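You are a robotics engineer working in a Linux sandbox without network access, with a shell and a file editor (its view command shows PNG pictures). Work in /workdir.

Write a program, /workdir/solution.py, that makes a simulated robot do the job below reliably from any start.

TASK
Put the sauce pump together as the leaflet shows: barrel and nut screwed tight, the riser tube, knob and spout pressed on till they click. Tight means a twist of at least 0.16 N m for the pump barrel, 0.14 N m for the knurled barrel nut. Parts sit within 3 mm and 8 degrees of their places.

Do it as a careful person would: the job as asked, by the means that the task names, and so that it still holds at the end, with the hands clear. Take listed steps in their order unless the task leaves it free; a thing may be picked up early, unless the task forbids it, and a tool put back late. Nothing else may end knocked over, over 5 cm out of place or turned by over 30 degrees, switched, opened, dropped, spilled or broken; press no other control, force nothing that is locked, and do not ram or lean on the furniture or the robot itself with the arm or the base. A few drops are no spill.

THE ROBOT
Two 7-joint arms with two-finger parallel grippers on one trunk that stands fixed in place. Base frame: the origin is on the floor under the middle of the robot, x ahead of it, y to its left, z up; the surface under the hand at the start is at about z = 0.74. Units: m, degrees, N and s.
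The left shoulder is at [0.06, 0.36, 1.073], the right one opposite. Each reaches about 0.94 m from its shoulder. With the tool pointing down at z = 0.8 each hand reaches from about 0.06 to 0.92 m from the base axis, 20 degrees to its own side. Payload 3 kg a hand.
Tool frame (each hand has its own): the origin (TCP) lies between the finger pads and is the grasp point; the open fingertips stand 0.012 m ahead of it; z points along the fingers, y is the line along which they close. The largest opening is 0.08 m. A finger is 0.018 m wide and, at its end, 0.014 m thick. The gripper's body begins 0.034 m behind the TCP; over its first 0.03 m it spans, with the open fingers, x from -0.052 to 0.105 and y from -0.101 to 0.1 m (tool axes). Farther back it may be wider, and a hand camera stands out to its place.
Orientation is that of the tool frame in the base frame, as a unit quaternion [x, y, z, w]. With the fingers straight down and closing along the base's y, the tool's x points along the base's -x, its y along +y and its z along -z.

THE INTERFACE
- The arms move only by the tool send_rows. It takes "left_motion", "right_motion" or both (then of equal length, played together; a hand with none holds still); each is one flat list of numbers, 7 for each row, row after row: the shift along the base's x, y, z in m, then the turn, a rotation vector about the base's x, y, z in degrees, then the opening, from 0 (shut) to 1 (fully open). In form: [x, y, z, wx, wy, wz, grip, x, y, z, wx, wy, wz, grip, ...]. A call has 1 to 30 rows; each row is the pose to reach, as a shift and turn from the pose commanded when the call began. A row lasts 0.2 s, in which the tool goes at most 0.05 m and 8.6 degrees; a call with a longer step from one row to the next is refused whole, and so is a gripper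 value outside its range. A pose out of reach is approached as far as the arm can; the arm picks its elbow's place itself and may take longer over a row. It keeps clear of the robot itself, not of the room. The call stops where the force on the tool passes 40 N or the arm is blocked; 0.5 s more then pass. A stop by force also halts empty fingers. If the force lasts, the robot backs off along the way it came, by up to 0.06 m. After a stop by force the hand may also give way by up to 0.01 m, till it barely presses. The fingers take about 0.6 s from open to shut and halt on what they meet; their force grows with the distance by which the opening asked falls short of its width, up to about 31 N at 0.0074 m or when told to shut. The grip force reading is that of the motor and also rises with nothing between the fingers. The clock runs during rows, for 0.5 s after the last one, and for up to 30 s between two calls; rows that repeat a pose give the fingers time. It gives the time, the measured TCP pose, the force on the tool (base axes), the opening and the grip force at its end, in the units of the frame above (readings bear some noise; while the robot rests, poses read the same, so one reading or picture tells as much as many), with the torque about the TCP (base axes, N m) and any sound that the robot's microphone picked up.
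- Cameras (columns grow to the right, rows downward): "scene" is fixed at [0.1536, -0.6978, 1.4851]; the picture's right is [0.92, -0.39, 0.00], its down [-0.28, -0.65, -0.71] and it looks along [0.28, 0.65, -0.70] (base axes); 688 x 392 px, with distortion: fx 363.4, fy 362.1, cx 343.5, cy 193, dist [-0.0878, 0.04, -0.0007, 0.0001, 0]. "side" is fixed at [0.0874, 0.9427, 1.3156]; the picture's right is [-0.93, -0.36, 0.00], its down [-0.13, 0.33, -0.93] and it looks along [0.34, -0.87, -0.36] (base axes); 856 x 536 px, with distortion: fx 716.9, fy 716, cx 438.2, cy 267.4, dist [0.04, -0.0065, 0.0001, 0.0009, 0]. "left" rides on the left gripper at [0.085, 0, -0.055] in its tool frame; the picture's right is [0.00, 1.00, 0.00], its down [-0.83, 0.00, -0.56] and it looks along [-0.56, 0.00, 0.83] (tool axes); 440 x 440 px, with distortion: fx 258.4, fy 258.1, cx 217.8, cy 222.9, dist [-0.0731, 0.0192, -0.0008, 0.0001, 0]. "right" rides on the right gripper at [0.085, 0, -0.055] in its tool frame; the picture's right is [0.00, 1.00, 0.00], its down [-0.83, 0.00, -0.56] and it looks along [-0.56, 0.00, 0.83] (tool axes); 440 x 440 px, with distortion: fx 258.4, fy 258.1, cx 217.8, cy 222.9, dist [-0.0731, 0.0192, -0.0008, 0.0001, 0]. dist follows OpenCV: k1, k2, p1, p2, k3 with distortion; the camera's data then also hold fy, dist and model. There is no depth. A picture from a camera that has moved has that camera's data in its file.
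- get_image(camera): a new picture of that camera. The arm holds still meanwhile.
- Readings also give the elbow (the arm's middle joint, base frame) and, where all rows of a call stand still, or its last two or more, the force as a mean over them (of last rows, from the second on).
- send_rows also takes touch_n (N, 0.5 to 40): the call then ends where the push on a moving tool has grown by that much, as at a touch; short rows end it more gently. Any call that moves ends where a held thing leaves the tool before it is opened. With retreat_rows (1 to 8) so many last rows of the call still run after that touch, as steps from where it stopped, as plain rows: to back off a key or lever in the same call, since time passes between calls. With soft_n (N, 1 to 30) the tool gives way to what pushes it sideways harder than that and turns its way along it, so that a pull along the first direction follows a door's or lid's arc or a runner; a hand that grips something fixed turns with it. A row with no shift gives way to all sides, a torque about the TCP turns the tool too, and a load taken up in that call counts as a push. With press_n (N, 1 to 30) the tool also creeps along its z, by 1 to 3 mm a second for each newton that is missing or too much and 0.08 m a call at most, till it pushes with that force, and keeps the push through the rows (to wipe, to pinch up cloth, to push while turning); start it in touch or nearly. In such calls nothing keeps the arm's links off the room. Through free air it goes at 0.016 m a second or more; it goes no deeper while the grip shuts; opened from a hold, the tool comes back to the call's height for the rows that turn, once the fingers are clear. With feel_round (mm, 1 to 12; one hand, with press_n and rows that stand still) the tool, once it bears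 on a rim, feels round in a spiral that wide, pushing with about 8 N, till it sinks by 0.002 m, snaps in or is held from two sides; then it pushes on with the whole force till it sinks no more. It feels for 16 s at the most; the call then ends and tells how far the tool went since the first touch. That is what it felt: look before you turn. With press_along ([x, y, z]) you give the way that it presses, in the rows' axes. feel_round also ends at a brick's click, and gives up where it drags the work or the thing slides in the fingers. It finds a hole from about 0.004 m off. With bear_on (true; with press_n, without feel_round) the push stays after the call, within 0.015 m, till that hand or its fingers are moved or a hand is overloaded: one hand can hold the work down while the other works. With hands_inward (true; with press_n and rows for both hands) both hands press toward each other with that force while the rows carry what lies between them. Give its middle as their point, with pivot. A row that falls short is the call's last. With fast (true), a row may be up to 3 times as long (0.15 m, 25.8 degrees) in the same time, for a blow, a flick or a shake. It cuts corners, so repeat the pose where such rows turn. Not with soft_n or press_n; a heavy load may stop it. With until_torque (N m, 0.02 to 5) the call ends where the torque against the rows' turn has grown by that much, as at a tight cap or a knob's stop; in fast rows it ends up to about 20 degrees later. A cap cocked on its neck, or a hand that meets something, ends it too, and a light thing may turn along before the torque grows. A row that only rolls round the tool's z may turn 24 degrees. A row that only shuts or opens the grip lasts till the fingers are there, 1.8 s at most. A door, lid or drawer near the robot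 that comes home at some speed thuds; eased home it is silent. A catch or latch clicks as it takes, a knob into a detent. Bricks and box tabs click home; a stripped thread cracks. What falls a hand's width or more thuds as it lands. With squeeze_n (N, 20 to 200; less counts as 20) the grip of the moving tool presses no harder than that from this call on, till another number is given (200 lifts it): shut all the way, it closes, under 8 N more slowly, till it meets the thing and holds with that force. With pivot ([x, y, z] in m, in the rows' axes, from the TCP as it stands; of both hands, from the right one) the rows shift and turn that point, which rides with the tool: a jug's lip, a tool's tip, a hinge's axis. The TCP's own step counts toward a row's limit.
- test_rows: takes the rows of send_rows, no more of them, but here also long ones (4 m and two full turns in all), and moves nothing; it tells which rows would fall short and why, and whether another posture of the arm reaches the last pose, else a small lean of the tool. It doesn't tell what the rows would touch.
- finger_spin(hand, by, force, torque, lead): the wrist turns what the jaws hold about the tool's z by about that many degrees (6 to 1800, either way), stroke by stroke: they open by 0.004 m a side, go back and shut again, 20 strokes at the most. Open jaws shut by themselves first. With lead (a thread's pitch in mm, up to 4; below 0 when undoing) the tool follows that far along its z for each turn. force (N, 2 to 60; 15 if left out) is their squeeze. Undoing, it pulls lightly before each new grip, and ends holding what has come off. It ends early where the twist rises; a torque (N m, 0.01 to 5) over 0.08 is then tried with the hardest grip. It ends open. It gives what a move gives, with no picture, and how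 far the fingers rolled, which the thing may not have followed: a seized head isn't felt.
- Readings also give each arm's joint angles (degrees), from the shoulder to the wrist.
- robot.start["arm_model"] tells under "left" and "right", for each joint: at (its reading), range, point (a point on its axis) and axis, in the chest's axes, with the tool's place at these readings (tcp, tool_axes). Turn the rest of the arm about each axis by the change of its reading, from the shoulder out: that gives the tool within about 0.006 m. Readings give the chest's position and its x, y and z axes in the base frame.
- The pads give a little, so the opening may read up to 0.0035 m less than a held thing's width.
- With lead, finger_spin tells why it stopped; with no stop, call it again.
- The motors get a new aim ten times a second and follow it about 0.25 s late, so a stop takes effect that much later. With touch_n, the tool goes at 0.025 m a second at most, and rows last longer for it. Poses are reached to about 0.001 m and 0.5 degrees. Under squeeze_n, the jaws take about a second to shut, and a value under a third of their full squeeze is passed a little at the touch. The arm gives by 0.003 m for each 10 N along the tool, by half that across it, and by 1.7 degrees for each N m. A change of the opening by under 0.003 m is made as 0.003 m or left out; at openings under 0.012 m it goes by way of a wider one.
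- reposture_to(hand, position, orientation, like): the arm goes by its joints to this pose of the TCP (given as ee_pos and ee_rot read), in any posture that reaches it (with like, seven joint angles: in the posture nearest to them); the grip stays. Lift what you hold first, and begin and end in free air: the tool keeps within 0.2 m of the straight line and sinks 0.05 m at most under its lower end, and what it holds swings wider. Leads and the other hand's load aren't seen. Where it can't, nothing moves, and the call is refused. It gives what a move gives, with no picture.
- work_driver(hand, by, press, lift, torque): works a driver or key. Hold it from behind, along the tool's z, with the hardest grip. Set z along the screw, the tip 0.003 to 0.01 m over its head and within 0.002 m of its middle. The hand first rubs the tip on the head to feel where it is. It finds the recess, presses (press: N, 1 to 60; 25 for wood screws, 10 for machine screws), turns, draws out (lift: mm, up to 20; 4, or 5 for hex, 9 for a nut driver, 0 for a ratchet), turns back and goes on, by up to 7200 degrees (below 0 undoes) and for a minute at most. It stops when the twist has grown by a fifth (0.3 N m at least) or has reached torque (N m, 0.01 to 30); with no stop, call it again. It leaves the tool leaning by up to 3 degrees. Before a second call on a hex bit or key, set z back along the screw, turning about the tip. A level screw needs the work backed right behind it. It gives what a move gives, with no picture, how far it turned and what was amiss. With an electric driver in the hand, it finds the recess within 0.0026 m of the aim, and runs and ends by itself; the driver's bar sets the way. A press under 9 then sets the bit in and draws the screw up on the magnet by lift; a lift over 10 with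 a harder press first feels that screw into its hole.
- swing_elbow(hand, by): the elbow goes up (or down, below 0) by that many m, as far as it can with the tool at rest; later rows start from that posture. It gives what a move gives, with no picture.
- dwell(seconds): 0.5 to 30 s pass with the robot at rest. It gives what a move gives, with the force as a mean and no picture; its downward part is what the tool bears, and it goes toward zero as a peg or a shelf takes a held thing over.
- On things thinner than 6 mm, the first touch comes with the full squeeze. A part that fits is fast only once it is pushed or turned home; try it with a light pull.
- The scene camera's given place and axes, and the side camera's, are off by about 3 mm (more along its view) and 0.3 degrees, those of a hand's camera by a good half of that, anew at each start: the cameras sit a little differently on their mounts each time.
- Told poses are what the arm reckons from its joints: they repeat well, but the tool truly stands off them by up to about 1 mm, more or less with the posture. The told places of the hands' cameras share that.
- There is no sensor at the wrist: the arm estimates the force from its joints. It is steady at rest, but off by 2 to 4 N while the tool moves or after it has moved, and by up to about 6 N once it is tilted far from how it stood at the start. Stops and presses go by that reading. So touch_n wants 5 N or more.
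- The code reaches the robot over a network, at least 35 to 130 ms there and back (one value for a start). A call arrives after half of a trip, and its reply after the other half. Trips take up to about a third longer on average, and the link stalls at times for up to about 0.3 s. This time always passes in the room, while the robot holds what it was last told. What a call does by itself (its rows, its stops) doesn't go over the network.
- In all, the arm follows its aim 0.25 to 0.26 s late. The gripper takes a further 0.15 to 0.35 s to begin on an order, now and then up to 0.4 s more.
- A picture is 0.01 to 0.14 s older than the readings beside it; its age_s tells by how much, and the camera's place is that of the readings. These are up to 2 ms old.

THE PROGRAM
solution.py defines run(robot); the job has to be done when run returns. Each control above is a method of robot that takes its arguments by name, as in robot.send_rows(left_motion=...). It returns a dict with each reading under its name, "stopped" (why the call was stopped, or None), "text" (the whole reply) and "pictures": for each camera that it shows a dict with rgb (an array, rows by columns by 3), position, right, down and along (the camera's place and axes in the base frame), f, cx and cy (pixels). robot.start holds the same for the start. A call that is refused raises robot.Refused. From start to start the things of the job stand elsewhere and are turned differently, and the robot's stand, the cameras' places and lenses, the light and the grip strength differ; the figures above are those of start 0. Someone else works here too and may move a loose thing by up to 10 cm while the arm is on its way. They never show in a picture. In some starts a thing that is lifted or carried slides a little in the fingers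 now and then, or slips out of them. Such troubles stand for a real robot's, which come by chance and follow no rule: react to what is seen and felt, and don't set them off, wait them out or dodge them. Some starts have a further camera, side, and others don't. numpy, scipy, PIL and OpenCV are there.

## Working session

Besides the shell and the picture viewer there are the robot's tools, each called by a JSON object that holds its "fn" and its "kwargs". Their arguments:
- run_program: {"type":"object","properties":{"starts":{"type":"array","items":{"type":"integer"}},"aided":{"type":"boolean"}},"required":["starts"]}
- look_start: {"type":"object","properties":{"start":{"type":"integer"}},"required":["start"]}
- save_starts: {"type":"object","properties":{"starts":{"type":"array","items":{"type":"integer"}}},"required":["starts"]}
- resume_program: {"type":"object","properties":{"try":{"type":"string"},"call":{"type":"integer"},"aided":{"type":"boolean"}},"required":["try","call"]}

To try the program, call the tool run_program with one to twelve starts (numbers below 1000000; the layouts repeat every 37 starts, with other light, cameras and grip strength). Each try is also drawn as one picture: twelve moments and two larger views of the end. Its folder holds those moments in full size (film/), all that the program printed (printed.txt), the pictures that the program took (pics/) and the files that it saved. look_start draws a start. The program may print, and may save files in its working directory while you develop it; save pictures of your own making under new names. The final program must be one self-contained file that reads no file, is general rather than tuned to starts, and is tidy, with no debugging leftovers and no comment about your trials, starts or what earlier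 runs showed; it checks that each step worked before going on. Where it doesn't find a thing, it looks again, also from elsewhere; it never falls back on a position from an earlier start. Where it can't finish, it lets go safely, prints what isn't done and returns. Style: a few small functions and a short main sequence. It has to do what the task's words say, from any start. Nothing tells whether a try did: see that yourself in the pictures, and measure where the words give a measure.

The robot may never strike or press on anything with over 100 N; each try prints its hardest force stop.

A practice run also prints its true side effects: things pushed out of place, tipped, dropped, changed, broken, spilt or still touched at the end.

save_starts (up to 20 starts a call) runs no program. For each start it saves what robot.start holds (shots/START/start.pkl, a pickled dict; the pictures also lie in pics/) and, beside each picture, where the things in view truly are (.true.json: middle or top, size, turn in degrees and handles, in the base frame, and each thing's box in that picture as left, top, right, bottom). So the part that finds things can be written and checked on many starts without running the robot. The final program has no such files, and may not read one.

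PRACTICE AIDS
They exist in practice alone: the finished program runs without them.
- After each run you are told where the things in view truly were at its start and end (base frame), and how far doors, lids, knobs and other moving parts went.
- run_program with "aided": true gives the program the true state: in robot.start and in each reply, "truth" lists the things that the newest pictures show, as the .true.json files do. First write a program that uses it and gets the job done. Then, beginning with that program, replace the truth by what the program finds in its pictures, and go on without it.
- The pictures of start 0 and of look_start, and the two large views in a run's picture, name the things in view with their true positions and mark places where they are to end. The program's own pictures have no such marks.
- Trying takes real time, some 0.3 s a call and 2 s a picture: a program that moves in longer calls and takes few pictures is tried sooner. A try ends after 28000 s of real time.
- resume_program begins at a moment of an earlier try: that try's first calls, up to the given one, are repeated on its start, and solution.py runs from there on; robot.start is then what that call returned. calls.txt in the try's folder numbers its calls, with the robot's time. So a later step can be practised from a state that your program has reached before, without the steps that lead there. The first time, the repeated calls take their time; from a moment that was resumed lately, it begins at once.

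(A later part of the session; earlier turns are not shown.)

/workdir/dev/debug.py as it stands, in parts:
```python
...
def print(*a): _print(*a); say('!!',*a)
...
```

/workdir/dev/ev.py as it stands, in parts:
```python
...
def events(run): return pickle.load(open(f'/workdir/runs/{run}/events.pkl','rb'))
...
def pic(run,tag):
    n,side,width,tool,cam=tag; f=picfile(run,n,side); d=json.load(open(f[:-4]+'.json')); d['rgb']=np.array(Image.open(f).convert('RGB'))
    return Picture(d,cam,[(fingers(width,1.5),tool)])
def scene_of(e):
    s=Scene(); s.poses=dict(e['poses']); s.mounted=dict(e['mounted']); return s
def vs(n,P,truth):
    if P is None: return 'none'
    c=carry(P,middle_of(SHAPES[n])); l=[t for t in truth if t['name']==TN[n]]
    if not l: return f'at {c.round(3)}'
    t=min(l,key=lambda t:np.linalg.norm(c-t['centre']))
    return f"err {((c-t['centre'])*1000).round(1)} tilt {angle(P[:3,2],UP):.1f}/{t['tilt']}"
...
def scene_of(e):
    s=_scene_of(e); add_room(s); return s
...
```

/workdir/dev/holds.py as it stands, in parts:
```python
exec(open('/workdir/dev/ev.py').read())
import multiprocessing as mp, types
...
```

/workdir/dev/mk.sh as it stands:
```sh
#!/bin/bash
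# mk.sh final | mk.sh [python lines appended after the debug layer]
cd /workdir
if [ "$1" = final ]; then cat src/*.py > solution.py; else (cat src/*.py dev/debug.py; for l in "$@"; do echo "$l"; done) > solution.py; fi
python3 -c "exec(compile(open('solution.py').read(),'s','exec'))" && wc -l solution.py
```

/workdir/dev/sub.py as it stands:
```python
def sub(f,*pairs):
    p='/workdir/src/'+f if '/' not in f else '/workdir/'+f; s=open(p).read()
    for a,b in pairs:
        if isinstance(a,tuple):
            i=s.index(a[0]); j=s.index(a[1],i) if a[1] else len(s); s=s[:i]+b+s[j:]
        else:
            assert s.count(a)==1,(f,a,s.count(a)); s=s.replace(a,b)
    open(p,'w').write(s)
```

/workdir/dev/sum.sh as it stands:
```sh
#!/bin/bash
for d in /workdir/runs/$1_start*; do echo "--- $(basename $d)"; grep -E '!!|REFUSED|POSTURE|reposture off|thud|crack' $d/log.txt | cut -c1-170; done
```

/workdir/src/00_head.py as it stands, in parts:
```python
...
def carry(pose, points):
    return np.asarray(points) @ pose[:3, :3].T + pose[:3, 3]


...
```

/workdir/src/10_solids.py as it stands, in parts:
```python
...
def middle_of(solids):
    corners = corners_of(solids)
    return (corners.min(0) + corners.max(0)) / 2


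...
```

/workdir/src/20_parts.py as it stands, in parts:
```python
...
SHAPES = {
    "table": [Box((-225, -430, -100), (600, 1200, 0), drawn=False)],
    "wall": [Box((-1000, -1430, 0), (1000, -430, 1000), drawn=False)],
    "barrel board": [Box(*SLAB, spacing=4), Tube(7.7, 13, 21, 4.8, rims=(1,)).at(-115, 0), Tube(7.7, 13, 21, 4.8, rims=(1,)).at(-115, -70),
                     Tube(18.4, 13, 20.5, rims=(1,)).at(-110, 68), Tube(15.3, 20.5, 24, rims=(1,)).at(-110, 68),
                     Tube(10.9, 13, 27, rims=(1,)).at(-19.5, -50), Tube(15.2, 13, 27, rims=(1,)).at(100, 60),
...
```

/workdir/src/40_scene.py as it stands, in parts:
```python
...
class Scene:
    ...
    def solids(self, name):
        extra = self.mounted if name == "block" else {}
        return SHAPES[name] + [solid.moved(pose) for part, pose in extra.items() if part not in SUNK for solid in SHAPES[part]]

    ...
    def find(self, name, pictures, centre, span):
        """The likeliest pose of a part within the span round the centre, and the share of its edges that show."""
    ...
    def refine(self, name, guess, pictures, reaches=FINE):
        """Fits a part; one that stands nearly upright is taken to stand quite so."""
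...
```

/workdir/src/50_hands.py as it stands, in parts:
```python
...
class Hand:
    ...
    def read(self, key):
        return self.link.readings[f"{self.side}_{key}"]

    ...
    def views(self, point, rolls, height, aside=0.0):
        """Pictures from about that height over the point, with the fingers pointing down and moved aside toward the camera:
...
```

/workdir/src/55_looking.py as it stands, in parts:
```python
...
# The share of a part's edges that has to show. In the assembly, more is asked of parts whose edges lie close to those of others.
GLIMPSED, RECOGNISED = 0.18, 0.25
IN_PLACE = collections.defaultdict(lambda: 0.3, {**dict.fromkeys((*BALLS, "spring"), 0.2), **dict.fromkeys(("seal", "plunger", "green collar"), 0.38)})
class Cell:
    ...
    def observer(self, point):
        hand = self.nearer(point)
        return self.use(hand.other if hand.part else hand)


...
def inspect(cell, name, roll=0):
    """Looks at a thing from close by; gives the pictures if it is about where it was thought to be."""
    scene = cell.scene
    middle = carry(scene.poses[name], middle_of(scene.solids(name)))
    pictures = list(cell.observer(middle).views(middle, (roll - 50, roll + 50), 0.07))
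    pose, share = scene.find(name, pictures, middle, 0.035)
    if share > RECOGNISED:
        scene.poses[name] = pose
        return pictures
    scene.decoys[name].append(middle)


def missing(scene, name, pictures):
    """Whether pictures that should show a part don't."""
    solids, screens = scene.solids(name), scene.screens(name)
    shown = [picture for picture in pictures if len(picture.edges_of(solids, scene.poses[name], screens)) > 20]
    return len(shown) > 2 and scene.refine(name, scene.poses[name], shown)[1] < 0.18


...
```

View /workdir/v.png

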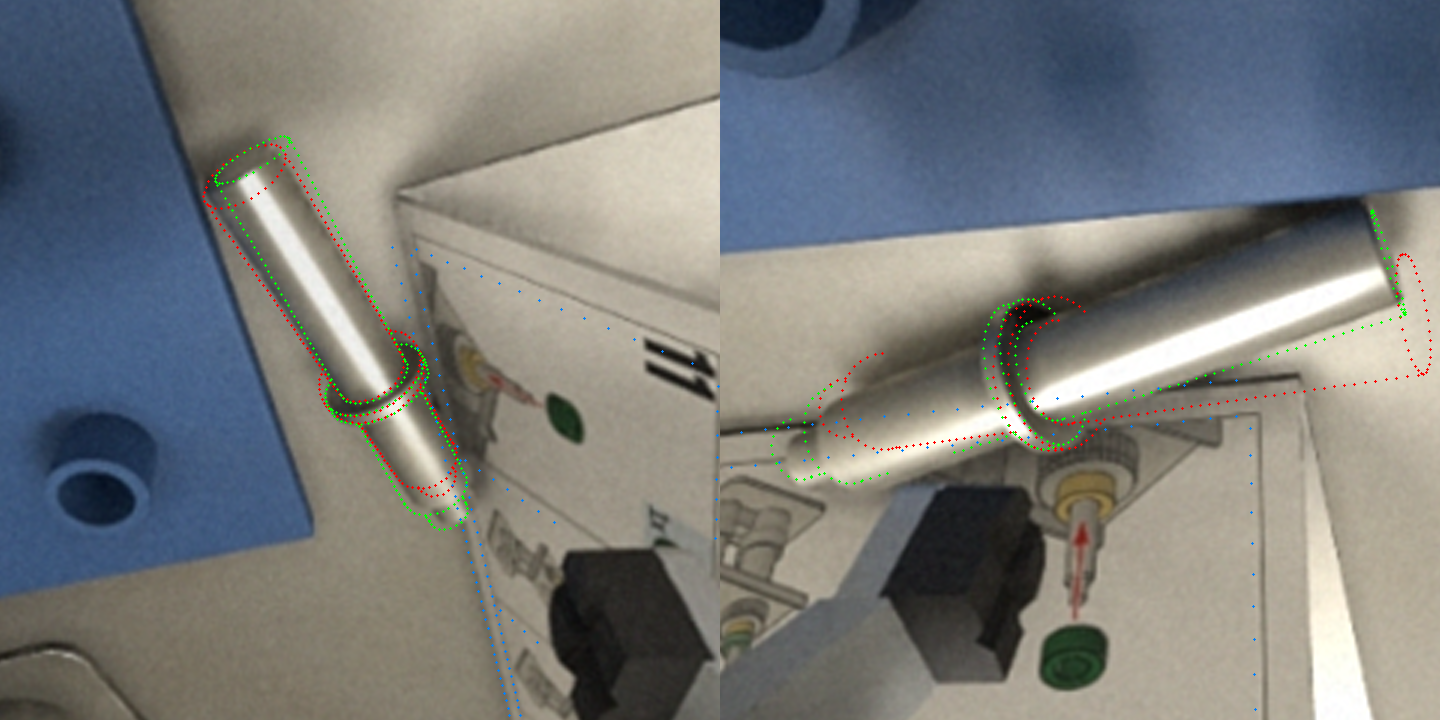

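```bash
cd /workdir && cat > dev/t1.py <<'E'
exec(open('/workdir/dev/ev.py').read())
run='042_start119'
ev=[e for e in events(run) if e['kind']=='find' and e['name']=='riser']
e=ev[1]; pics=[pic(run,t) for t in e['pics']]
for k in range(4):
    s=scene_of(e); c=e['centre']
    for j in range(2):
        P,sh=s.find('riser',pics,c,0.035); print(k,j,round(sh,2),vs('riser',P,e['truth']),P[:3,2].round(2)); s.poses['riser']=P; c=carry(P,middle_of(SHAPES['riser']))
E
python3 dev/t1.py
```

```text
0 0 0.29 err [-0.  11.1 11.9] tilt 91.7/86 [ 0.26 -0.97 -0.03]
0 1 0.49 err [ 0.4 -0.1 -0.1] tilt 86.6/86 [ 0.27 -0.96  0.06]
1 0 0.23 err [-2.2 13.9  4.7] tilt 89.0/86 [-0.25  0.97  0.02]
1 1 0.49 err [ 0.4 -0.2 -0.1] tilt 86.6/86 [ 0.27 -0.96  0.06]
2 0 0.3 err [0.8 8.1 9.5] tilt 83.0/86 [ 0.29 -0.95  0.12]
2 1 0.49 err [ 0.4 -0.1 -0.1] tilt 86.6/86 [ 0.27 -0.96  0.06]
3 0 0.28 err [-4.3 17.  -1. ] tilt 86.1/86 [ 0.27 -0.96  0.07]
3 1 0.49 err [ 0.4 -0.1 -0.1] tilt 86.6/86 [ 0.27 -0.96  0.06]
```

```bash
cd /workdir && cat > dev/t2.py <<'E'
exec(open('/workdir/dev/sub.py').read())
sub('55_looking.py',
 ('GLIMPSED, RECOGNISED = 0.18, 0.25','GLIMPSED, RECOGNISED, CERTAIN = 0.18, 0.25, 0.4'),
 (('    """Looks at a thing from close by;','    if share > RECOGNISED:\n        scene.poses[name] = pose\n        return pictures'),
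 '''    """Looks at a thing from close by; gives the pictures if it is about where it was thought to be. A doubtful find is searched round again."""
    scene, centre = cell.scene, middle_of(cell.scene.solids(name))
    middle = carry(scene.poses[name], centre)
    pictures = list(cell.observer(middle).views(middle, (roll - 50, roll + 50), 0.07))
    pose, share = scene.find(name, pictures, middle, 0.035)
    if GLIMPSED < share < CERTAIN:
        scene.poses[name] = pose
        pose, share = scene.find(name, pictures, carry(pose, centre), 0.035)
'''),
 ('scene.refine(name, scene.poses[name], shown)[1] < 0.18','scene.refine(name, scene.poses[name], shown)[1] < GLIMPSED'))
E
python3 dev/t2.py; dev/mk.sh
```

```text
1885 solution.py
```

{"fn": "run_program", "kwargs": {"starts": [138,139,140,141,142,143,144,145,146,147], "aided": true}}

```text
start 138: the program ran to its end; ended at 1007 s after 488 calls; force stops 0; side effects: none; picture: runs/043_start138/film.png
truly, at the start (base frame, m): valve block middle [0.46, 0.001, 0.764], turned -96.0 degrees; large valve ball middle [0.39, 0.215, 0.771], turned -90.0 degrees; small valve ball middle [0.39, 0.145, 0.767], turned -90.0 degrees; barrel seal middle [0.395, 0.283, 0.764], turned -90.0 degrees; pump lid middle [0.616, -0.239, 0.772], turned -90.0 degrees; return spring middle [0.36, 0.342, 0.767], turned 166.0 degrees; plunger middle [0.332, 0.234, 0.794], turned -90.0 degrees; portion collar middle [0.323, -0.197, 0.746], turned -166.0 degrees; portion collar middle [0.434, -0.249, 0.759], turned 159.0 degrees; pump barrel middle [0.605, 0.275, 0.798], turned -90.0 degrees; riser tube middle [0.605, 0.165, 0.821], turned -90.0 degrees; knurled barrel nut middle [0.506, -0.174, 0.762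], turned -90.0 degrees; plunger knob middle [0.411, -0.174, 0.765], turned -90.0 degrees; sauce spout middle [0.426, -0.401, 0.749], turned -156.0 degrees; lid board middle [0.516, -0.239, 0.752], turned -90.0 degrees; barrel board middle [0.505, 0.215, 0.757], turned -90.0 degrees
truly, at the end (base frame, m): valve block middle [0.46, 0.002, 0.764], turned -97.0 degrees; large valve ball middle [0.463, 0.026, 0.757], turned -124.0 degrees; small valve ball middle [0.455, -0.04, 0.76], turned -81.0 degrees; barrel seal middle [0.463, 0.026, 0.773], turned -73.0 degrees; pump lid middle [0.46, -0.002, 0.857], turned -97.0 degrees; return spring middle [0.462, 0.026, 0.797], turned -177.0 degrees; plunger middle [0.463, 0.026, 0.879], turned -107.0 degrees; portion collar middle [0.463, 0.026, 0.878], turned -111.0 degrees; portion collar middle [0.463, 0.026, 0.89], turned -167.0 degrees; pump barrel middle [0.463, 0.026, 0.821], turned -99.0 degrees; riser tube middle [0.455, -0.04, 0.839], turned -101.0 degrees; knurled barrel nut middle [0.463, 0.026, 0.863], turned -57.0 degrees; plunger knob middle [0.463, 0.026, 0.935], turned -88.0 degrees; sauce spout middle [0.415, -0.035, 0.914], turned -97.0 degrees; lid board middle [0.516, -0.239, 0.752], turned -90.0 degrees; barrel board middle [0.506, 0.215, 0.757], turned -90.0 degrees
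The pump is assembled.

start 139: the program ran to its end; ended at 1105 s after 534 calls; force stops 0; side effects: none; picture: runs/043_start139/film.png
truly, at the start (base frame, m): valve block middle [0.56, 0.05, 0.764], turned -103.0 degrees; large valve ball middle [0.44, 0.265, 0.771], turned -90.0 degrees; small valve ball middle [0.44, 0.195, 0.767], turned -90.0 degrees; barrel seal middle [0.445, 0.333, 0.764], turned -90.0 degrees; pump lid middle [0.655, -0.175, 0.772], turned -90.0 degrees; return spring middle [0.582, 0.219, 0.78], turned 166.0 degrees; plunger middle [0.421, 0.464, 0.751], turned 171.0 degrees; portion collar middle [0.548, -0.201, 0.759], turned 41.0 degrees; portion collar middle [0.492, -0.186, 0.759], turned 69.0 degrees; pump barrel middle [0.655, 0.325, 0.798], turned -90.0 degrees; riser tube middle [0.655, 0.215, 0.821], turned -90.0 degrees; knurled barrel nut middle [0.518, -0.12, 0.762], turned 89.0 degrees; plunger knob middle [0.45, -0.11, 0.765], turned -90.0 degrees; sauce spout middle [0.594, -0.326, 0.749], turned -49.0 degrees; sauce pump leaflet middle [0.855, 0.083, 0.873], turned -90.0 degrees; lid board middle [0.555, -0.175, 0.752], turned -90.0 degrees
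truly, at the end (base frame, m): valve block middle [0.564, 0.05, 0.764], turned -107.0 degrees; large valve ball middle [0.571, 0.073, 0.757], turned -108.0 degrees; small valve ball middle [0.552, 0.009, 0.76], turned -136.0 degrees; barrel seal middle [0.571, 0.072, 0.773], turned -101.0 degrees; pump lid middle [0.563, 0.046, 0.857], turned -107.0 degrees; return spring middle [0.571, 0.073, 0.797], turned 168.0 degrees; plunger middle [0.571, 0.073, 0.879], turned -9.0 degrees; portion collar middle [0.571, 0.073, 0.878], turned 24.0 degrees; portion collar middle [0.571, 0.073, 0.89], turned 87.0 degrees; pump barrel middle [0.571, 0.073, 0.821], turned -118.0 degrees; riser tube middle [0.552, 0.01, 0.839], turned -129.0 degrees; knurled barrel nut middle [0.571, 0.073, 0.863], turned 114.0 degrees; plunger knob middle [0.571, 0.073, 0.935], turned -87.0 degrees; sauce spout middle [0.513, 0.021, 0.914], turned -107.0 degrees; barrel board middle [0.555, 0.265, 0.757], turned -90.0 degrees
The pump is assembled.

start 140: the program ran to its end; ended at 1034 s after 498 calls; force stops 1, the hardest at 40 N; side effects: none; picture: runs/043_start140/film.png
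truly, at the start (base frame, m): valve block middle [0.448, -0.045, 0.764], turned -97.0 degrees; large valve ball middle [0.39, 0.165, 0.771], turned -90.0 degrees; small valve ball middle [0.39, 0.095, 0.767], turned -90.0 degrees; barrel seal middle [0.395, 0.233, 0.764], turned -90.0 degrees; pump lid middle [0.605, -0.275, 0.772], turned -90.0 degrees; return spring middle [0.436, 0.151, 0.78], turned -149.0 degrees; plunger middle [0.355, 0.292, 0.794], turned 116.0 degrees; portion collar middle [0.428, -0.273, 0.759], turned 24.0 degrees; portion collar middle [0.328, -0.262, 0.746], turned 86.0 degrees; pump barrel middle [0.605, 0.225, 0.798], turned -90.0 degrees; riser tube middle [0.569, 0.124, 0.768], turned -139.0 degrees; knurled barrel nut middle [0.495, -0.21, 0.762], turned -90.0 degrees; plunger knob middle [0.354, -0.199, 0.765], turned 110.0 degrees; sauce spout middle [0.387, -0.343, 0.762], turned -141.0 degrees; lid board middle [0.505, -0.275, 0.752], turned -90.0 degrees; sauce pump leaflet middle [0.812, -0.017, 0.873], turned -80.0 degrees
truly, at the end (base frame, m): valve block middle [0.444, -0.046, 0.764], turned -99.0 degrees; large valve ball middle [0.447, -0.023, 0.757], turned -151.0 degrees; small valve ball middle [0.437, -0.088, 0.76], turned -92.0 degrees; pump lid middle [0.444, -0.051, 0.857], turned -99.0 degrees; return spring middle [0.448, -0.022, 0.797], turned -131.0 degrees; plunger middle [0.448, -0.023, 0.879], turned 75.0 degrees; portion collar middle [0.449, -0.023, 0.878], turned 23.0 degrees; portion collar middle [0.449, -0.023, 0.89], turned 179.0 degrees; pump barrel middle [0.448, -0.023, 0.821], turned -141.0 degrees; riser tube middle [0.438, -0.088, 0.839], turned 128.0 degrees; knurled barrel nut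 middle [0.448, -0.023, 0.863], turned -113.0 degrees; plunger knob middle [0.448, -0.023, 0.935], turned 101.0 degrees; sauce spout middle [0.398, -0.082, 0.914], turned -99.0 degrees; lid board middle [0.505, -0.275, 0.752], turned -90.0 degrees; barrel board middle [0.505, 0.165, 0.757], turned -90.0 degrees
The pump is assembled.

start 141: the program ran to its end; ended at 1008 s after 488 calls; force stops 1, the hardest at 40 N; side effects: none; picture: runs/043_start141/film.png
truly, at the start (base frame, m): valve block middle [0.482, -0.012, 0.764], turned -104.0 degrees; large valve ball middle [0.44, 0.215, 0.771], turned -90.0 degrees; small valve ball middle [0.44, 0.145, 0.767], turned -90.0 degrees; barrel seal middle [0.445, 0.283, 0.764], turned -90.0 degrees; pump lid middle [0.647, -0.246, 0.772], turned -93.0 degrees; return spring middle [0.381, 0.254, 0.767], turned -110.0 degrees; plunger middle [0.492, 0.17, 0.807], turned -10.0 degrees; portion collar middle [0.386, -0.22, 0.755], turned -51.0 degrees; portion collar middle [0.459, -0.222, 0.759], turned 162.0 degrees; pump barrel middle [0.655, 0.275, 0.798], turned -90.0 degrees; riser tube middle [0.655, 0.165, 0.821], turned -90.0 degrees; knurled barrel nut middle [0.541, -0.175, 0.762], turned -93.0 degrees; plunger knob middle [0.446, -0.17, 0.765], turned -93.0 degrees; sauce spout middle [0.419, -0.365, 0.756], turned -94.0 degrees; lid board middle [0.547, -0.24, 0.752], turned -93.0 degrees; sauce pump leaflet middle [0.84, -0.106, 0.873], turned -90.0 degrees
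truly, at the end (base frame, m): valve block middle [0.48, -0.012, 0.764], turned -105.0 degrees; large valve ball middle [0.486, 0.011, 0.757], turned -97.0 degrees; small valve ball middle [0.47, -0.052, 0.76], turned -178.0 degrees; barrel seal middle [0.486, 0.011, 0.773], turned -160.0 degrees; pump lid middle [0.479, -0.016, 0.857], turned -105.0 degrees; return spring middle [0.486, 0.012, 0.797], turned -145.0 degrees; plunger middle [0.486, 0.011, 0.879], turned -20.0 degrees; portion collar middle [0.486, 0.011, 0.878], turned 61.0 degrees; portion collar middle [0.486, 0.011, 0.89], turned 161.0 degrees; pump barrel middle [0.486, 0.011, 0.821], turned -129.0 degrees; riser tube middle [0.469, -0.052, 0.839], turned -119.0 degrees; knurled barrel nut middle [0.486, 0.011, 0.863], turned -76.0 degrees; plunger knob middle [0.486, 0.011, 0.935], turned -101.0 degrees; sauce spout middle [0.43, -0.041, 0.914], turned -106.0 degrees; lid board middle [0.547, -0.24, 0.752], turned -93.0 degrees; barrel board middle [0.555, 0.215, 0.757], turned -90.0 degrees
The pump is assembled.

start 142: the program ran to its end; ended at 1103 s after 521 calls; force stops 1, the hardest at 40 N; side effects: none; picture: runs/043_start142/film.png
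truly, at the start (base frame, m): valve block middle [0.502, -0.159, 0.764], turned -95.0 degrees; large valve ball middle [0.44, 0.065, 0.771], turned -90.0 degrees; small valve ball middle [0.44, -0.005, 0.767], turned -90.0 degrees; barrel seal middle [0.445, 0.133, 0.764], turned -90.0 degrees; pump lid middle [0.659, -0.382, 0.772], turned -91.0 degrees; return spring middle [0.445, 0.191, 0.767], turned 134.0 degrees; plunger middle [0.54, 0.115, 0.807], turned -90.0 degrees; portion collar middle [0.51, -0.372, 0.759], turned -127.0 degrees; portion collar middle [0.454, -0.389, 0.759], turned -91.0 degrees; pump barrel middle [0.655, 0.125, 0.798], turned -90.0 degrees; riser tube middle [0.717, 0.032, 0.766], turned 82.0 degrees; knurled barrel nut middle [0.544, -0.302, 0.762], turned -104.0 degrees; plunger knob middle [0.41, -0.313, 0.765], turned 81.0 degrees; sauce spout middle [0.435, -0.498, 0.756], turned -55.0 degrees; lid board middle [0.559, -0.381, 0.752], turned -91.0 degrees; barrel board middle [0.555, 0.065, 0.757], turned -90.0 degrees
truly, at the end (base frame, m): valve block middle [0.501, -0.158, 0.764], turned -98.0 degrees; large valve ball middle [0.504, -0.134, 0.757], turned -98.0 degrees; small valve ball middle [0.496, -0.199, 0.76], turned -157.0 degrees; barrel seal middle [0.504, -0.134, 0.773], turned -121.0 degrees; pump lid middle [0.501, -0.162, 0.857], turned -98.0 degrees; return spring middle [0.505, -0.134, 0.797], turned 86.0 degrees; plunger middle [0.504, -0.135, 0.879], turned -105.0 degrees; portion collar middle [0.504, -0.135, 0.878], turned -81.0 degrees; portion collar middle [0.504, -0.134, 0.89], turned -81.0 degrees; pump barrel middle [0.504, -0.134, 0.821], turned -114.0 degrees; riser tube middle [0.495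, -0.2, 0.839], turned 106.0 degrees; knurled barrel nut middle [0.504, -0.134, 0.863], turned -180.0 degrees; plunger knob middle [0.504, -0.135, 0.935], turned -168.0 degrees; sauce spout middle [0.456, -0.194, 0.914], turned -98.0 degrees; lid board middle [0.559, -0.381, 0.752], turned -91.0 degrees
Trying again: the knob left the right hand.
The pump is assembled.

start 143: the program ran to its end; ended at 1050 s after 497 calls; force stops 0; side effects: none; picture: runs/043_start143/film.png
truly, at the start (base frame, m): valve block middle [0.492, -0.057, 0.764], turned -105.0 degrees; large valve ball middle [0.44, 0.165, 0.771], turned -90.0 degrees; small valve ball middle [0.44, 0.095, 0.767], turned -90.0 degrees; barrel seal middle [0.445, 0.233, 0.764], turned -90.0 degrees; pump lid middle [0.655, -0.275, 0.772], turned -90.0 degrees; return spring middle [0.511, 0.136, 0.78], turned 23.0 degrees; plunger middle [0.378, 0.141, 0.794], turned 41.0 degrees; portion collar middle [0.549, -0.269, 0.759], turned 179.0 degrees; portion collar middle [0.373, -0.269, 0.746], turned -27.0 degrees; pump barrel middle [0.655, 0.225, 0.798], turned -90.0 degrees; riser tube middle [0.655, 0.115, 0.821], turned -90.0 degrees; knurled barrel nut middle [0.545, -0.21, 0.762], turned -90.0 degrees; plunger knob middle [0.477, -0.216, 0.765], turned -136.0 degrees; sauce spout middle [0.424, -0.349, 0.762], turned -86.0 degrees; barrel board middle [0.555, 0.165, 0.757], turned -90.0 degrees; lid board middle [0.555, -0.275, 0.752], turned -90.0 degrees
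truly, at the end (base frame, m): valve block middle [0.492, -0.057, 0.764], turned -107.0 degrees; large valve ball middle [0.499, -0.034, 0.757], turned -167.0 degrees; small valve ball middle [0.481, -0.097, 0.76], turned 167.0 degrees; barrel seal middle [0.499, -0.034, 0.773], turned -106.0 degrees; pump lid middle [0.492, -0.061, 0.857], turned -107.0 degrees; return spring middle [0.499, -0.034, 0.797], turned 20.0 degrees; plunger middle [0.499, -0.034, 0.879], turned 44.0 degrees; portion collar middle [0.499, -0.034, 0.878], turned 169.0 degrees; portion collar middle [0.5, -0.034, 0.89], turned 53.0 degrees; pump barrel middle [0.499, -0.034, 0.821], turned -99.0 degrees; riser tube middle [0.48, -0.097, 0.839], turned -119.0 degrees; knurled barrel nut middle [0.499, -0.034, 0.863], turned -142.0 degrees; plunger knob middle [0.499, -0.034, 0.935], turned -116.0 degrees; sauce spout middle [0.441, -0.086, 0.914], turned -107.0 degrees; lid board middle [0.555, -0.275, 0.752], turned -90.0 degrees
The pump is assembled.

start 144: the program ran to its end; ended at 1120 s after 530 calls; force stops 0; side effects: none; picture: runs/043_start144/film.png
truly, at the start (base frame, m): valve block middle [0.486, -0.048, 0.764], turned -101.0 degrees; large valve ball middle [0.44, 0.165, 0.771], turned -90.0 degrees; small valve ball middle [0.44, 0.095, 0.767], turned -90.0 degrees; barrel seal middle [0.445, 0.233, 0.764], turned -90.0 degrees; pump lid middle [0.652, -0.283, 0.772], turned -90.0 degrees; return spring middle [0.57, 0.121, 0.78], turned 85.0 degrees; plunger middle [0.382, 0.205, 0.794], turned -2.0 degrees; portion collar middle [0.567, -0.302, 0.759], turned -62.0 degrees; portion collar middle [0.456, -0.282, 0.759], turned -2.0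 degrees; pump barrel middle [0.655, 0.225, 0.798], turned -90.0 degrees; riser tube middle [0.703, 0.119, 0.768], turned -90.0 degrees; knurled barrel nut middle [0.527, -0.21, 0.762], turned -81.0 degrees; plunger knob middle [0.423, -0.2, 0.765], turned -76.0 degrees; sauce spout middle [0.452, -0.456, 0.749], turned 158.0 degrees; sauce pump leaflet middle [0.839, -0.104, 0.873], turned -89.0 degrees; barrel board middle [0.555, 0.165, 0.757], turned -90.0 degrees
truly, at the end (base frame, m): valve block middle [0.485, -0.047, 0.764], turned -102.0 degrees; large valve ball middle [0.49, -0.023, 0.757], turned -102.0 degrees; small valve ball middle [0.477, -0.088, 0.76], turned -161.0 degrees; barrel seal middle [0.49, -0.024, 0.773], turned -166.0 degrees; pump lid middle [0.485, -0.051, 0.857], turned -102.0 degrees; return spring middle [0.49, -0.023, 0.797], turned 84.0 degrees; plunger middle [0.49, -0.024, 0.879], turned -26.0 degrees; portion collar middle [0.49, -0.024, 0.878], turned -64.0 degrees; portion collar middle [0.49, -0.024, 0.89], turned 3.0 degrees; pump barrel middle [0.49, -0.024, 0.821], turned -97.0 degrees; riser tube middle [0.477, -0.088, 0.839], turned 72.0 degrees; knurled barrel nut middle [0.49, -0.024, 0.863], turned -95.0 degrees; plunger knob middle [0.49, -0.024, 0.935], turned -84.0 degrees; sauce spout middle [0.438, -0.08, 0.914], turned -102.0 degrees; lid board middle [0.552, -0.283, 0.752], turned -90.0 degrees
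Trying again: the green collar is not where it was.
The pump is assembled.

start 145: the program ran to its end; ended at 1129 s after 538 calls; force stops 0; side effects: none; picture: runs/043_start145/film.png
truly, at the start (base frame, m): valve block middle [0.624, 0.056, 0.764], turned -86.0 degrees; large valve ball middle [0.54, 0.265, 0.771], turned -90.0 degrees; small valve ball middle [0.54, 0.195, 0.767], turned -90.0 degrees; barrel seal middle [0.545, 0.333, 0.764], turned -90.0 degrees; pump lid middle [0.755, -0.175, 0.772], turned -90.0 degrees; return spring middle [0.597, 0.258, 0.78], turned -19.0 degrees; plunger middle [0.64, 0.315, 0.807], turned -90.0 degrees; portion collar middle [0.506, -0.2, 0.759], turned -86.0 degrees; portion collar middle [0.472, -0.137, 0.746], turned -149.0 degrees; pump barrel middle [0.755, 0.325, 0.798], turned -90.0 degrees; riser tube middle [0.788, 0.226, 0.768], turned -107.0 degrees; knurled barrel nut middle [0.637, -0.123, 0.762], turned 118.0 degrees; plunger knob middle [0.536, -0.107, 0.765], turned -38.0 degrees; sauce spout middle [0.603, -0.27, 0.761], turned 35.0 degrees; barrel board middle [0.655, 0.265, 0.757], turned -90.0 degrees; lid board middle [0.655, -0.175, 0.752], turned -90.0 degrees
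truly, at the end (base frame, m): valve block middle [0.625, 0.058, 0.764], turned -90.0 degrees; large valve ball middle [0.625, 0.082, 0.757], turned -140.0 degrees; small valve ball middle [0.625, 0.017, 0.76], turned -71.0 degrees; barrel seal middle [0.625, 0.082, 0.773], turned -162.0 degrees; pump lid middle [0.625, 0.054, 0.857], turned -89.0 degrees; return spring middle [0.625, 0.082, 0.797], turned 12.0 degrees; plunger middle [0.625, 0.082, 0.879], turned -111.0 degrees; portion collar middle [0.625, 0.083, 0.878], turned -71.0 degrees; portion collar middle [0.625, 0.083, 0.89], turned -27.0 degrees; pump barrel middle [0.625, 0.082, 0.821], turned -97.0 degrees; riser tube middle [0.626, 0.016, 0.839], turned -72.0 degrees; knurled barrel nut middle [0.625, 0.082, 0.863], turned 106.0 degrees; plunger knob middle [0.625, 0.082, 0.935], turned -39.0 degrees; sauce spout middle [0.586, 0.017, 0.914], turned -90.0 degrees
The pump is assembled.

start 146: the program ran to its end; ended at 1071 s after 530 calls; force stops 0; side effects: none; picture: runs/043_start146/film.png
truly, at the start (base frame, m): valve block middle [0.635, -0.06, 0.764], turned -77.0 degrees; large valve ball middle [0.54, 0.165, 0.771], turned -90.0 degrees; small valve ball middle [0.54, 0.095, 0.767], turned -90.0 degrees; barrel seal middle [0.545, 0.233, 0.764], turned -90.0 degrees; pump lid middle [0.755, -0.275, 0.772], turned -90.0 degrees; return spring middle [0.598, 0.126, 0.78], turned 125.0 degrees; plunger middle [0.476, 0.247, 0.794], turned 8.0 degrees; portion collar middle [0.605, -0.303, 0.759], turned 143.0 degrees; portion collar middle [0.491, -0.285, 0.754], turned 14.0 degrees; pump barrel middle [0.755, 0.225, 0.798], turned -90.0 degrees; riser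 tube middle [0.722, 0.121, 0.768], turned -106.0 degrees; knurled barrel nut middle [0.645, -0.219, 0.762], turned -99.0 degrees; plunger knob middle [0.531, -0.2, 0.765], turned 160.0 degrees; sauce spout middle [0.632, -0.431, 0.749], turned 171.0 degrees; barrel board middle [0.655, 0.165, 0.757], turned -90.0 degrees; lid board middle [0.655, -0.275, 0.752], turned -90.0 degrees
truly, at the end (base frame, m): valve block middle [0.634, -0.059, 0.764], turned -78.0 degrees; large valve ball middle [0.629, -0.036, 0.757], turned -95.0 degrees; small valve ball middle [0.643, -0.099, 0.76], turned -56.0 degrees; barrel seal middle [0.629, -0.036, 0.773], turned -103.0 degrees; pump lid middle [0.636, -0.063, 0.857], turned -78.0 degrees; return spring middle [0.629, -0.036, 0.797], turned 138.0 degrees; plunger middle [0.629, -0.036, 0.879], turned -5.0 degrees; portion collar middle [0.629, -0.036, 0.878], turned 157.0 degrees; portion collar middle [0.629, -0.036, 0.89], turned 136.0 degrees; pump barrel middle [0.629, -0.036, 0.821], turned -88.0 degrees; riser tube middle [0.643, -0.1, 0.839], turned 89.0 degrees; knurled barrel nut middle [0.629, -0.036, 0.863], turned -121.0 degrees; plunger knob middle [0.629, -0.036, 0.935], turned 156.0 degrees; sauce spout middle [0.604, -0.108, 0.914], turned -78.0 degrees
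The pump is assembled.

start 147: the program ran to its end; ended at 1129 s after 512 calls; force stops 0; side effects: none; picture: runs/043_start147/film.png
truly, at the start (base frame, m): valve block middle [0.671, 0.047, 0.764], turned -88.0 degrees; large valve ball middle [0.59, 0.265, 0.771], turned -90.0 degrees; small valve ball middle [0.59, 0.195, 0.767], turned -90.0 degrees; barrel seal middle [0.595, 0.333, 0.764], turned -90.0 degrees; pump lid middle [0.805, -0.175, 0.772], turned -90.0 degrees; return spring middle [0.567, 0.42, 0.767], turned 45.0 degrees; plunger middle [0.652, 0.226, 0.807], turned 106.0 degrees; portion collar middle [0.694, -0.175, 0.759], turned -138.0 degrees; portion collar middle [0.624, -0.168, 0.759], turned 17.0 degrees; pump barrel middle [0.805, 0.325, 0.798], turned -90.0 degrees; riser tube middle [0.805, 0.215, 0.821], turned -90.0 degrees; knurled barrel nut middle [0.695, -0.11, 0.762], turned -90.0 degrees; plunger knob middle [0.589, -0.099, 0.765], turned 83.0 degrees; sauce spout middle [0.731, -0.297, 0.756], turned -166.0 degrees; lid board middle [0.705, -0.175, 0.752], turned -90.0 degrees; barrel board middle [0.705, 0.265, 0.757], turned -90.0 degrees
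truly, at the end (base frame, m): valve block middle [0.672, 0.047, 0.764], turned -89.0 degrees; large valve ball middle [0.672, 0.071, 0.757], turned -102.0 degrees; small valve ball middle [0.673, 0.006, 0.76], turned -61.0 degrees; barrel seal middle [0.672, 0.071, 0.773], turned -139.0 degrees; pump lid middle [0.673, 0.043, 0.857], turned -89.0 degrees; return spring middle [0.672, 0.07, 0.797], turned 46.0 degrees; plunger middle [0.671, 0.072, 0.879], turned 121.0 degrees; portion collar middle [0.671, 0.072, 0.878], turned -54.0 degrees; portion collar middle [0.671, 0.072, 0.89], turned -6.0 degrees; pump barrel middle [0.671, 0.071, 0.821], turned -102.0 degrees; riser tube middle [0.673, 0.005, 0.839], turned -150.0 degrees; knurled barrel nut middle [0.671, 0.071, 0.863], turned -53.0 degrees; plunger knob middle [0.633, -0.007, 0.765], turned 150.0 degrees; sauce spout middle [0.731, -0.297, 0.756], turned -167.0 degrees
Trying again: the knob left the right hand.
Trying again: the knob is not where it was.
Trying again: the knob is not where it was.
Trying again: the knob is not where it was.
Trying again: the knob is not where it was.
Trying again: the knob is not where it was.
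Trying again: the knob is not where it was.
Trying again: the knob is not where it was.
Stopped: the knob is not in its place after 8 tries. Not done: knob, spout
```

```bash
cd /workdir; dev/sum.sh 043 | grep -v assembled; awk '/== knob/,/Stopped/' runs/043_start147/log.txt | cut -c1-190 | head -50; for r in 140 141 142; do grep -B3 -A2 'passed its limit' runs/043_start$r/log.txt | cut -c1-170; done
```

```text
--- 043_start138
--- 043_start139
--- 043_start140
--- 043_start141
[375 808s 1223r]    REFUSED reposture_to {'like': [49.726, 0.218, 0.136, 110.169, -28.75, 70.276, -50.388], 'position': [0.485, 0.021, 1.143], 'orientation': [0.798, -0.5
--- 043_start142
[316 670s 1057r]    reposture off right [ 41.  -0.   1. 139. -58.  54. -54.] [20.2, -0.2, 21.8, 138.7, -58.0, 54.2, -54.4]
[429 938s 1396r]    reply: ['heard: thud', 'stopped in row 8 (right hand): the held thing left the tool; the commanded pose is now the measured one']
[430 939s 1397r] !! Trying again: the knob left the right hand.
[444 974s 1440r]    REFUSED reposture_to {'like': [-97.902, 14.295, 92.29, 164.247, -68.492, 7.768, 39.113], 'position': [0.417, -0.284, 0.863], 'orientation': [-0.182, 0
[445 976s 1442r]    REFUSED reposture_to {'like': [-97.902, 14.295, 92.29, 164.247, -68.492, 7.768, 39.113], 'position': [0.417, -0.284, 0.863], 'orientation': [-0.182, 0
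--- 043_start143
[383 849s 1287r]    reposture off right [ 10.  -1.   0. 136.  -0.  45. -68.] [28.5, -0.5, -18.1, 135.5, -0.1, 45.1, -67.9]
--- 043_start144
[428 937s 1495r] !! Trying again: the green collar is not where it was.
--- 043_start145
[182 425s 733r]    REFUSED reposture_to {'like': [29.136, 12.184, 0.0, 124.161, 100.426, 39.167, 6.274], 'position': [0.58, 0.0, 0.995], 'orientation': [-0.438, 0.741, -0
--- 043_start146
[429 901s 1375r]    POSTURE right [135.6, 39.6, -113.2, 158.7, 54.9, 29.4, -36.5] [-0.0129, -0.1831, 1.337]
[438 916s 1393r]    POSTURE right [137.3, 49.4, -129.1, 148.7, 41.2, 50.2, -31.9] [-0.0479, -0.1731, 1.3181]
--- 043_start147
[442 926s 1421r]    reply: ['heard: thud, thud', 'stopped in row 9 (right hand): the held thing left the tool; the commanded pose is now the measured one']
[443 928s 1423r] !! Trying again: the knob left the right hand.
[458 965s 1460r] !! Trying again: the knob is not where it was.
[465 988s 1481r] !! Trying again: the knob is not where it was.
[474 1014s 1507r] !! Trying again: the knob is not where it was.
[485 1041s 1533r] !! Trying again: the knob is not where it was.
[494 1069s 1560r] !! Trying again: the knob is not where it was.
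[501 1094s 1585r] !! Trying again: the knob is not where it was.
[511 1123s 1619r] !! Trying again: the knob is not where it was.
[511 1123s 1619r] !! Stopped: the knob is not in its place after 8 tries. Not done: knob, spout
[427 897s 1390r] == knob
[433 909s 1403r]  find knob 0.04 share 0.84 err [-0.7  1.  -0.4] tilt 0.0/0
[433 909s 1406r]  pick knob right [ 0.588 -0.098  0.772] lean [ 0. -0.] yaw 22 final cost 0.67 crowd 2.57
[435 916s 1411r]   refine pick knob 3 share 0.82 err [-0.7  0.9 -0.1] tilt 0.0/0
[435 916s 1411r]   refine pick knob 1 share 0.81 err [-0.4  0.9 -0.2] tilt 0.0/0
[438 920s 1414r]   creep left 0.12 z 772.0 calls 1 F [-1.3, 0.1, 0.0]
[439 922s 1415r]   jaws 0.0 -> 37.0 Mz 0.08 0.09
[441 924s 1418r]   hold knob share 0.72 moved(tool) [-0.68 -0.04  0.21] turned 0.09 err [-0.1  0.9 -0.8] tilt 0.2/0
[442 926s 1421r]    reply: ['heard: thud, thud', 'stopped in row 9 (right hand): the held thing left the tool; the commanded pose is now the measured one']
[443 928s 1423r] !! Trying again: the knob left the right hand.
[452 944s 1442r]  find knob 0.33 share 0.41 err [-143.  -185.2   -5.2] tilt 47.7/90
[456 958s 1453r]  find knob 0.04 share 0.3 err [-165.6 -159.3   -4.1] tilt 62.0/90
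[456 958s 1454r]  find knob 0.04 share 0.32 err [-165.7 -142.8   -4.3] tilt 62.4/90
[456 958s 1455r]  pick knob right [ 0.469 -0.15   0.766] lean [-0. 32.] yaw 0 final cost 3.0 crowd 0.47
[458 965s 1460r]   refine pick knob 3 share 0.23 err [-165.6 -142.8   -4.2] tilt 62.1/90
[458 965s 1460r]   refine pick knob 1 share 0.06 err [-165.8 -141.1   -4.2] tilt 64.5/90
[458 965s 1460r] !! Trying again: the knob is not where it was.
[463 978s 1471r]  find knob 0.04 share 0.31 err [-148.3 -163.8   -3.3] tilt 98.7/90
[463 978s 1473r]  find knob 0.04 share 0.31 err [-148.3 -163.9   -3.1] tilt 98.7/90
[463 978s 1475r]  pick knob right [ 0.48  -0.171  0.77 ] lean [ 0. -9.] yaw 0 PASS cost 7.45 crowd 0.23
[465 988s 1481r]   refine pick knob 3 share 0.22 err [-148.3 -163.9   -3.1] tilt 98.6/90
[465 988s 1481r]   refine pick knob 1 share 0.03 err [-148.9 -163.9   -3.2] tilt 98.6/90
[465 988s 1481r] !! Trying again: the knob is not where it was.
[471 1002s 1494r]  find knob 0.04 share 0.3 err [-175.8 -182.7  -12.1] tilt 65.8/90
[471 1002s 1496r]  find knob 0.04 share 0.33 err [-181.2 -165.6  -14.8] tilt 114.2/90
[471 1002s 1498r]  pick knob right [ 0.454 -0.173  0.759] lean [ 0. -6.] yaw -180 PASS cost 7.45 crowd 0.44
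[474 1014s 1507r]   refine pick knob 3 share 0.26 err [-181.3 -165.8  -14.7] tilt 114.2/90
[474 1014s 1507r]   refine pick knob 1 share 0.09 err [-181.5 -166.   -14.8] tilt 114.5/90
[474 1014s 1507r] !! Trying again: the knob is not where it was.
[481 1031s 1522r]  find knob 0.04 share 0.31 err [-183.9 -163.7  -32.1] tilt 123.1/90
[481 1031s 1523r]  find knob 0.04 share 0.31 err [-182.6 -163.4  -34.1] tilt 123.1/90
[481 1031s 1525r]  pick knob right [ 0.451 -0.17   0.74 ] lean [  0. -15.] yaw 0 PASS cost 7.45 crowd 1.29
[485 1041s 1533r]   refine pick knob 3 share 0.23 err [-182.5 -163.3  -34.4] tilt 123.1/90
[485 1041s 1533r]   refine pick knob 1 share 0.07 err [-182.1 -163.4  -34.3] tilt 122.2/90
[485 1041s 1533r] !! Trying again: the knob is not where it was.
[491 1056s 1547r]  find knob 0.04 share 0.31 err [-178.  -143.2  -12.6] tilt 134.8/90
[491 1056s 1549r]  find knob 0.04 share 0.32 err [-177.4 -139.2  -13.3] tilt 134.8/90
[491 1056s 1551r]  pick knob right [ 0.454 -0.146  0.761] lean [  0. -27.] yaw -179 PASS cost 7.45 crowd 0.36
[494 1069s 1560r]   refine pick knob 3 share 0.23 err [-177.1 -139.4  -13.5] tilt 134.7/90
[494 1069s 1560r]   refine pick knob 1 share 0.05 err [-176.6 -139.4  -13.6] tilt 134.3/90
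[494 1069s 1560r] !! Trying again: the knob is not where it was.
[499 1085s 1574r]  find knob 0.04 share 0.34 err [-181.6 -148.9  -29.4] tilt 122.3/90
[499 1085s 1576r]  find knob 0.04 share 0.34 err [-181.6 -148.8  -29.4] tilt 122.3/90
[499 1085s 1578r]  pick knob right [ 0.452 -0.156  0.745] lean [  0. -14.] yaw 0 PASS cost 7.45 crowd 1.38
[501 1094s 1585r]   refine pick knob 3 share 0.24 err [-181.6 -148.8  -29.4] tilt 122.3/90
[501 1094s 1585r]   refine pick knob 1 share 0.05 err [-182.  -149.9  -29.3] tilt 122.3/90
[501 1094s 1585r] !! Trying again: the knob is not where it was.
[506 1108s 1599r]  find knob 0.04 share 0.33 err [-183.9 -153.4  -40.1] tilt 124.1/90
[506 1108s 1601r]  find knob 0.04 share 0.33 err [-184.3 -153.4  -39.6] tilt 124.2/90
[506 1108s 1604r]  pick knob left [ 0.449 -0.16   0.735] lean [  0. -16.] yaw -180 PASS cost 7.45 crowd 0.99
[71 155s 391r]  pick seal left [0.395 0.233 0.78 ] lean [0. 0.] yaw -22 final cost 0.0 crowd 5.21
[73 160s 396r]   refine pick seal 3 share 0.79 err [-0.1 -0.3  0.1] tilt 0.0/0
[73 160s 396r]   refine pick seal 1 share 0.75 err [ 0.2 -0.4 -0.3] tilt 0.0/0
[75 164s 400r]    reply: ['stopped in row 14 (left hand): the force on the tool passed its limit at 40 N (the readings are from after the stop); the commanded pose is now
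[76 166s 402r]   creep left 0.84 z 776.1 calls 2 F [0.2, 1.4, 3.4]
[77 167s 404r]   jaws 7.0 -> 3.0 Mz 0.14 0.18
[72 162s 394r]  pick seal left [0.446 0.283 0.779] lean [-0. -0.] yaw -10 final cost 0.0 crowd 6.34
[74 167s 398r]   refine pick seal 3 share 0.81 err [ 0.6  0.3 -0.5] tilt 0.0/0
[74 167s 398r]   refine pick seal 1 share 0.78 err [ 0.8  0.3 -0.4] tilt 0.0/0
[77 173s 401r]    reply: ['stopped in row 13 (left hand): the force on the tool passed its limit at 40 N (the readings are from after the stop); the commanded pose is now
[78 174s 403r]   creep left 1.77 z 776.5 calls 2 F [0.4, 2.2, 0.4]
[79 175s 404r]   jaws 7.0 -> 3.0 Mz -0.16 -0.14
[70 162s 416r]  pick seal left [0.445 0.133 0.779] lean [0. 0.] yaw -55 final cost 0.0 crowd 6.39
[72 168s 420r]   refine pick seal 3 share 0.77 err [-0.3  0.2 -0.8] tilt 0.0/0
[72 168s 420r]   refine pick seal 1 share 0.78 err [-0.1  0.  -1.1] tilt 0.0/0
[75 174s 425r]    reply: ['stopped in row 13 (left hand): the force on the tool passed its limit at 40 N (the readings are from after the stop); the commanded pose is now
[76 175s 426r]   creep left 1.78 z 776.2 calls 2 F [-0.4, -0.7, -1.3]
[77 176s 428r]   jaws 7.0 -> 3.2 Mz 0.13 0.13
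```

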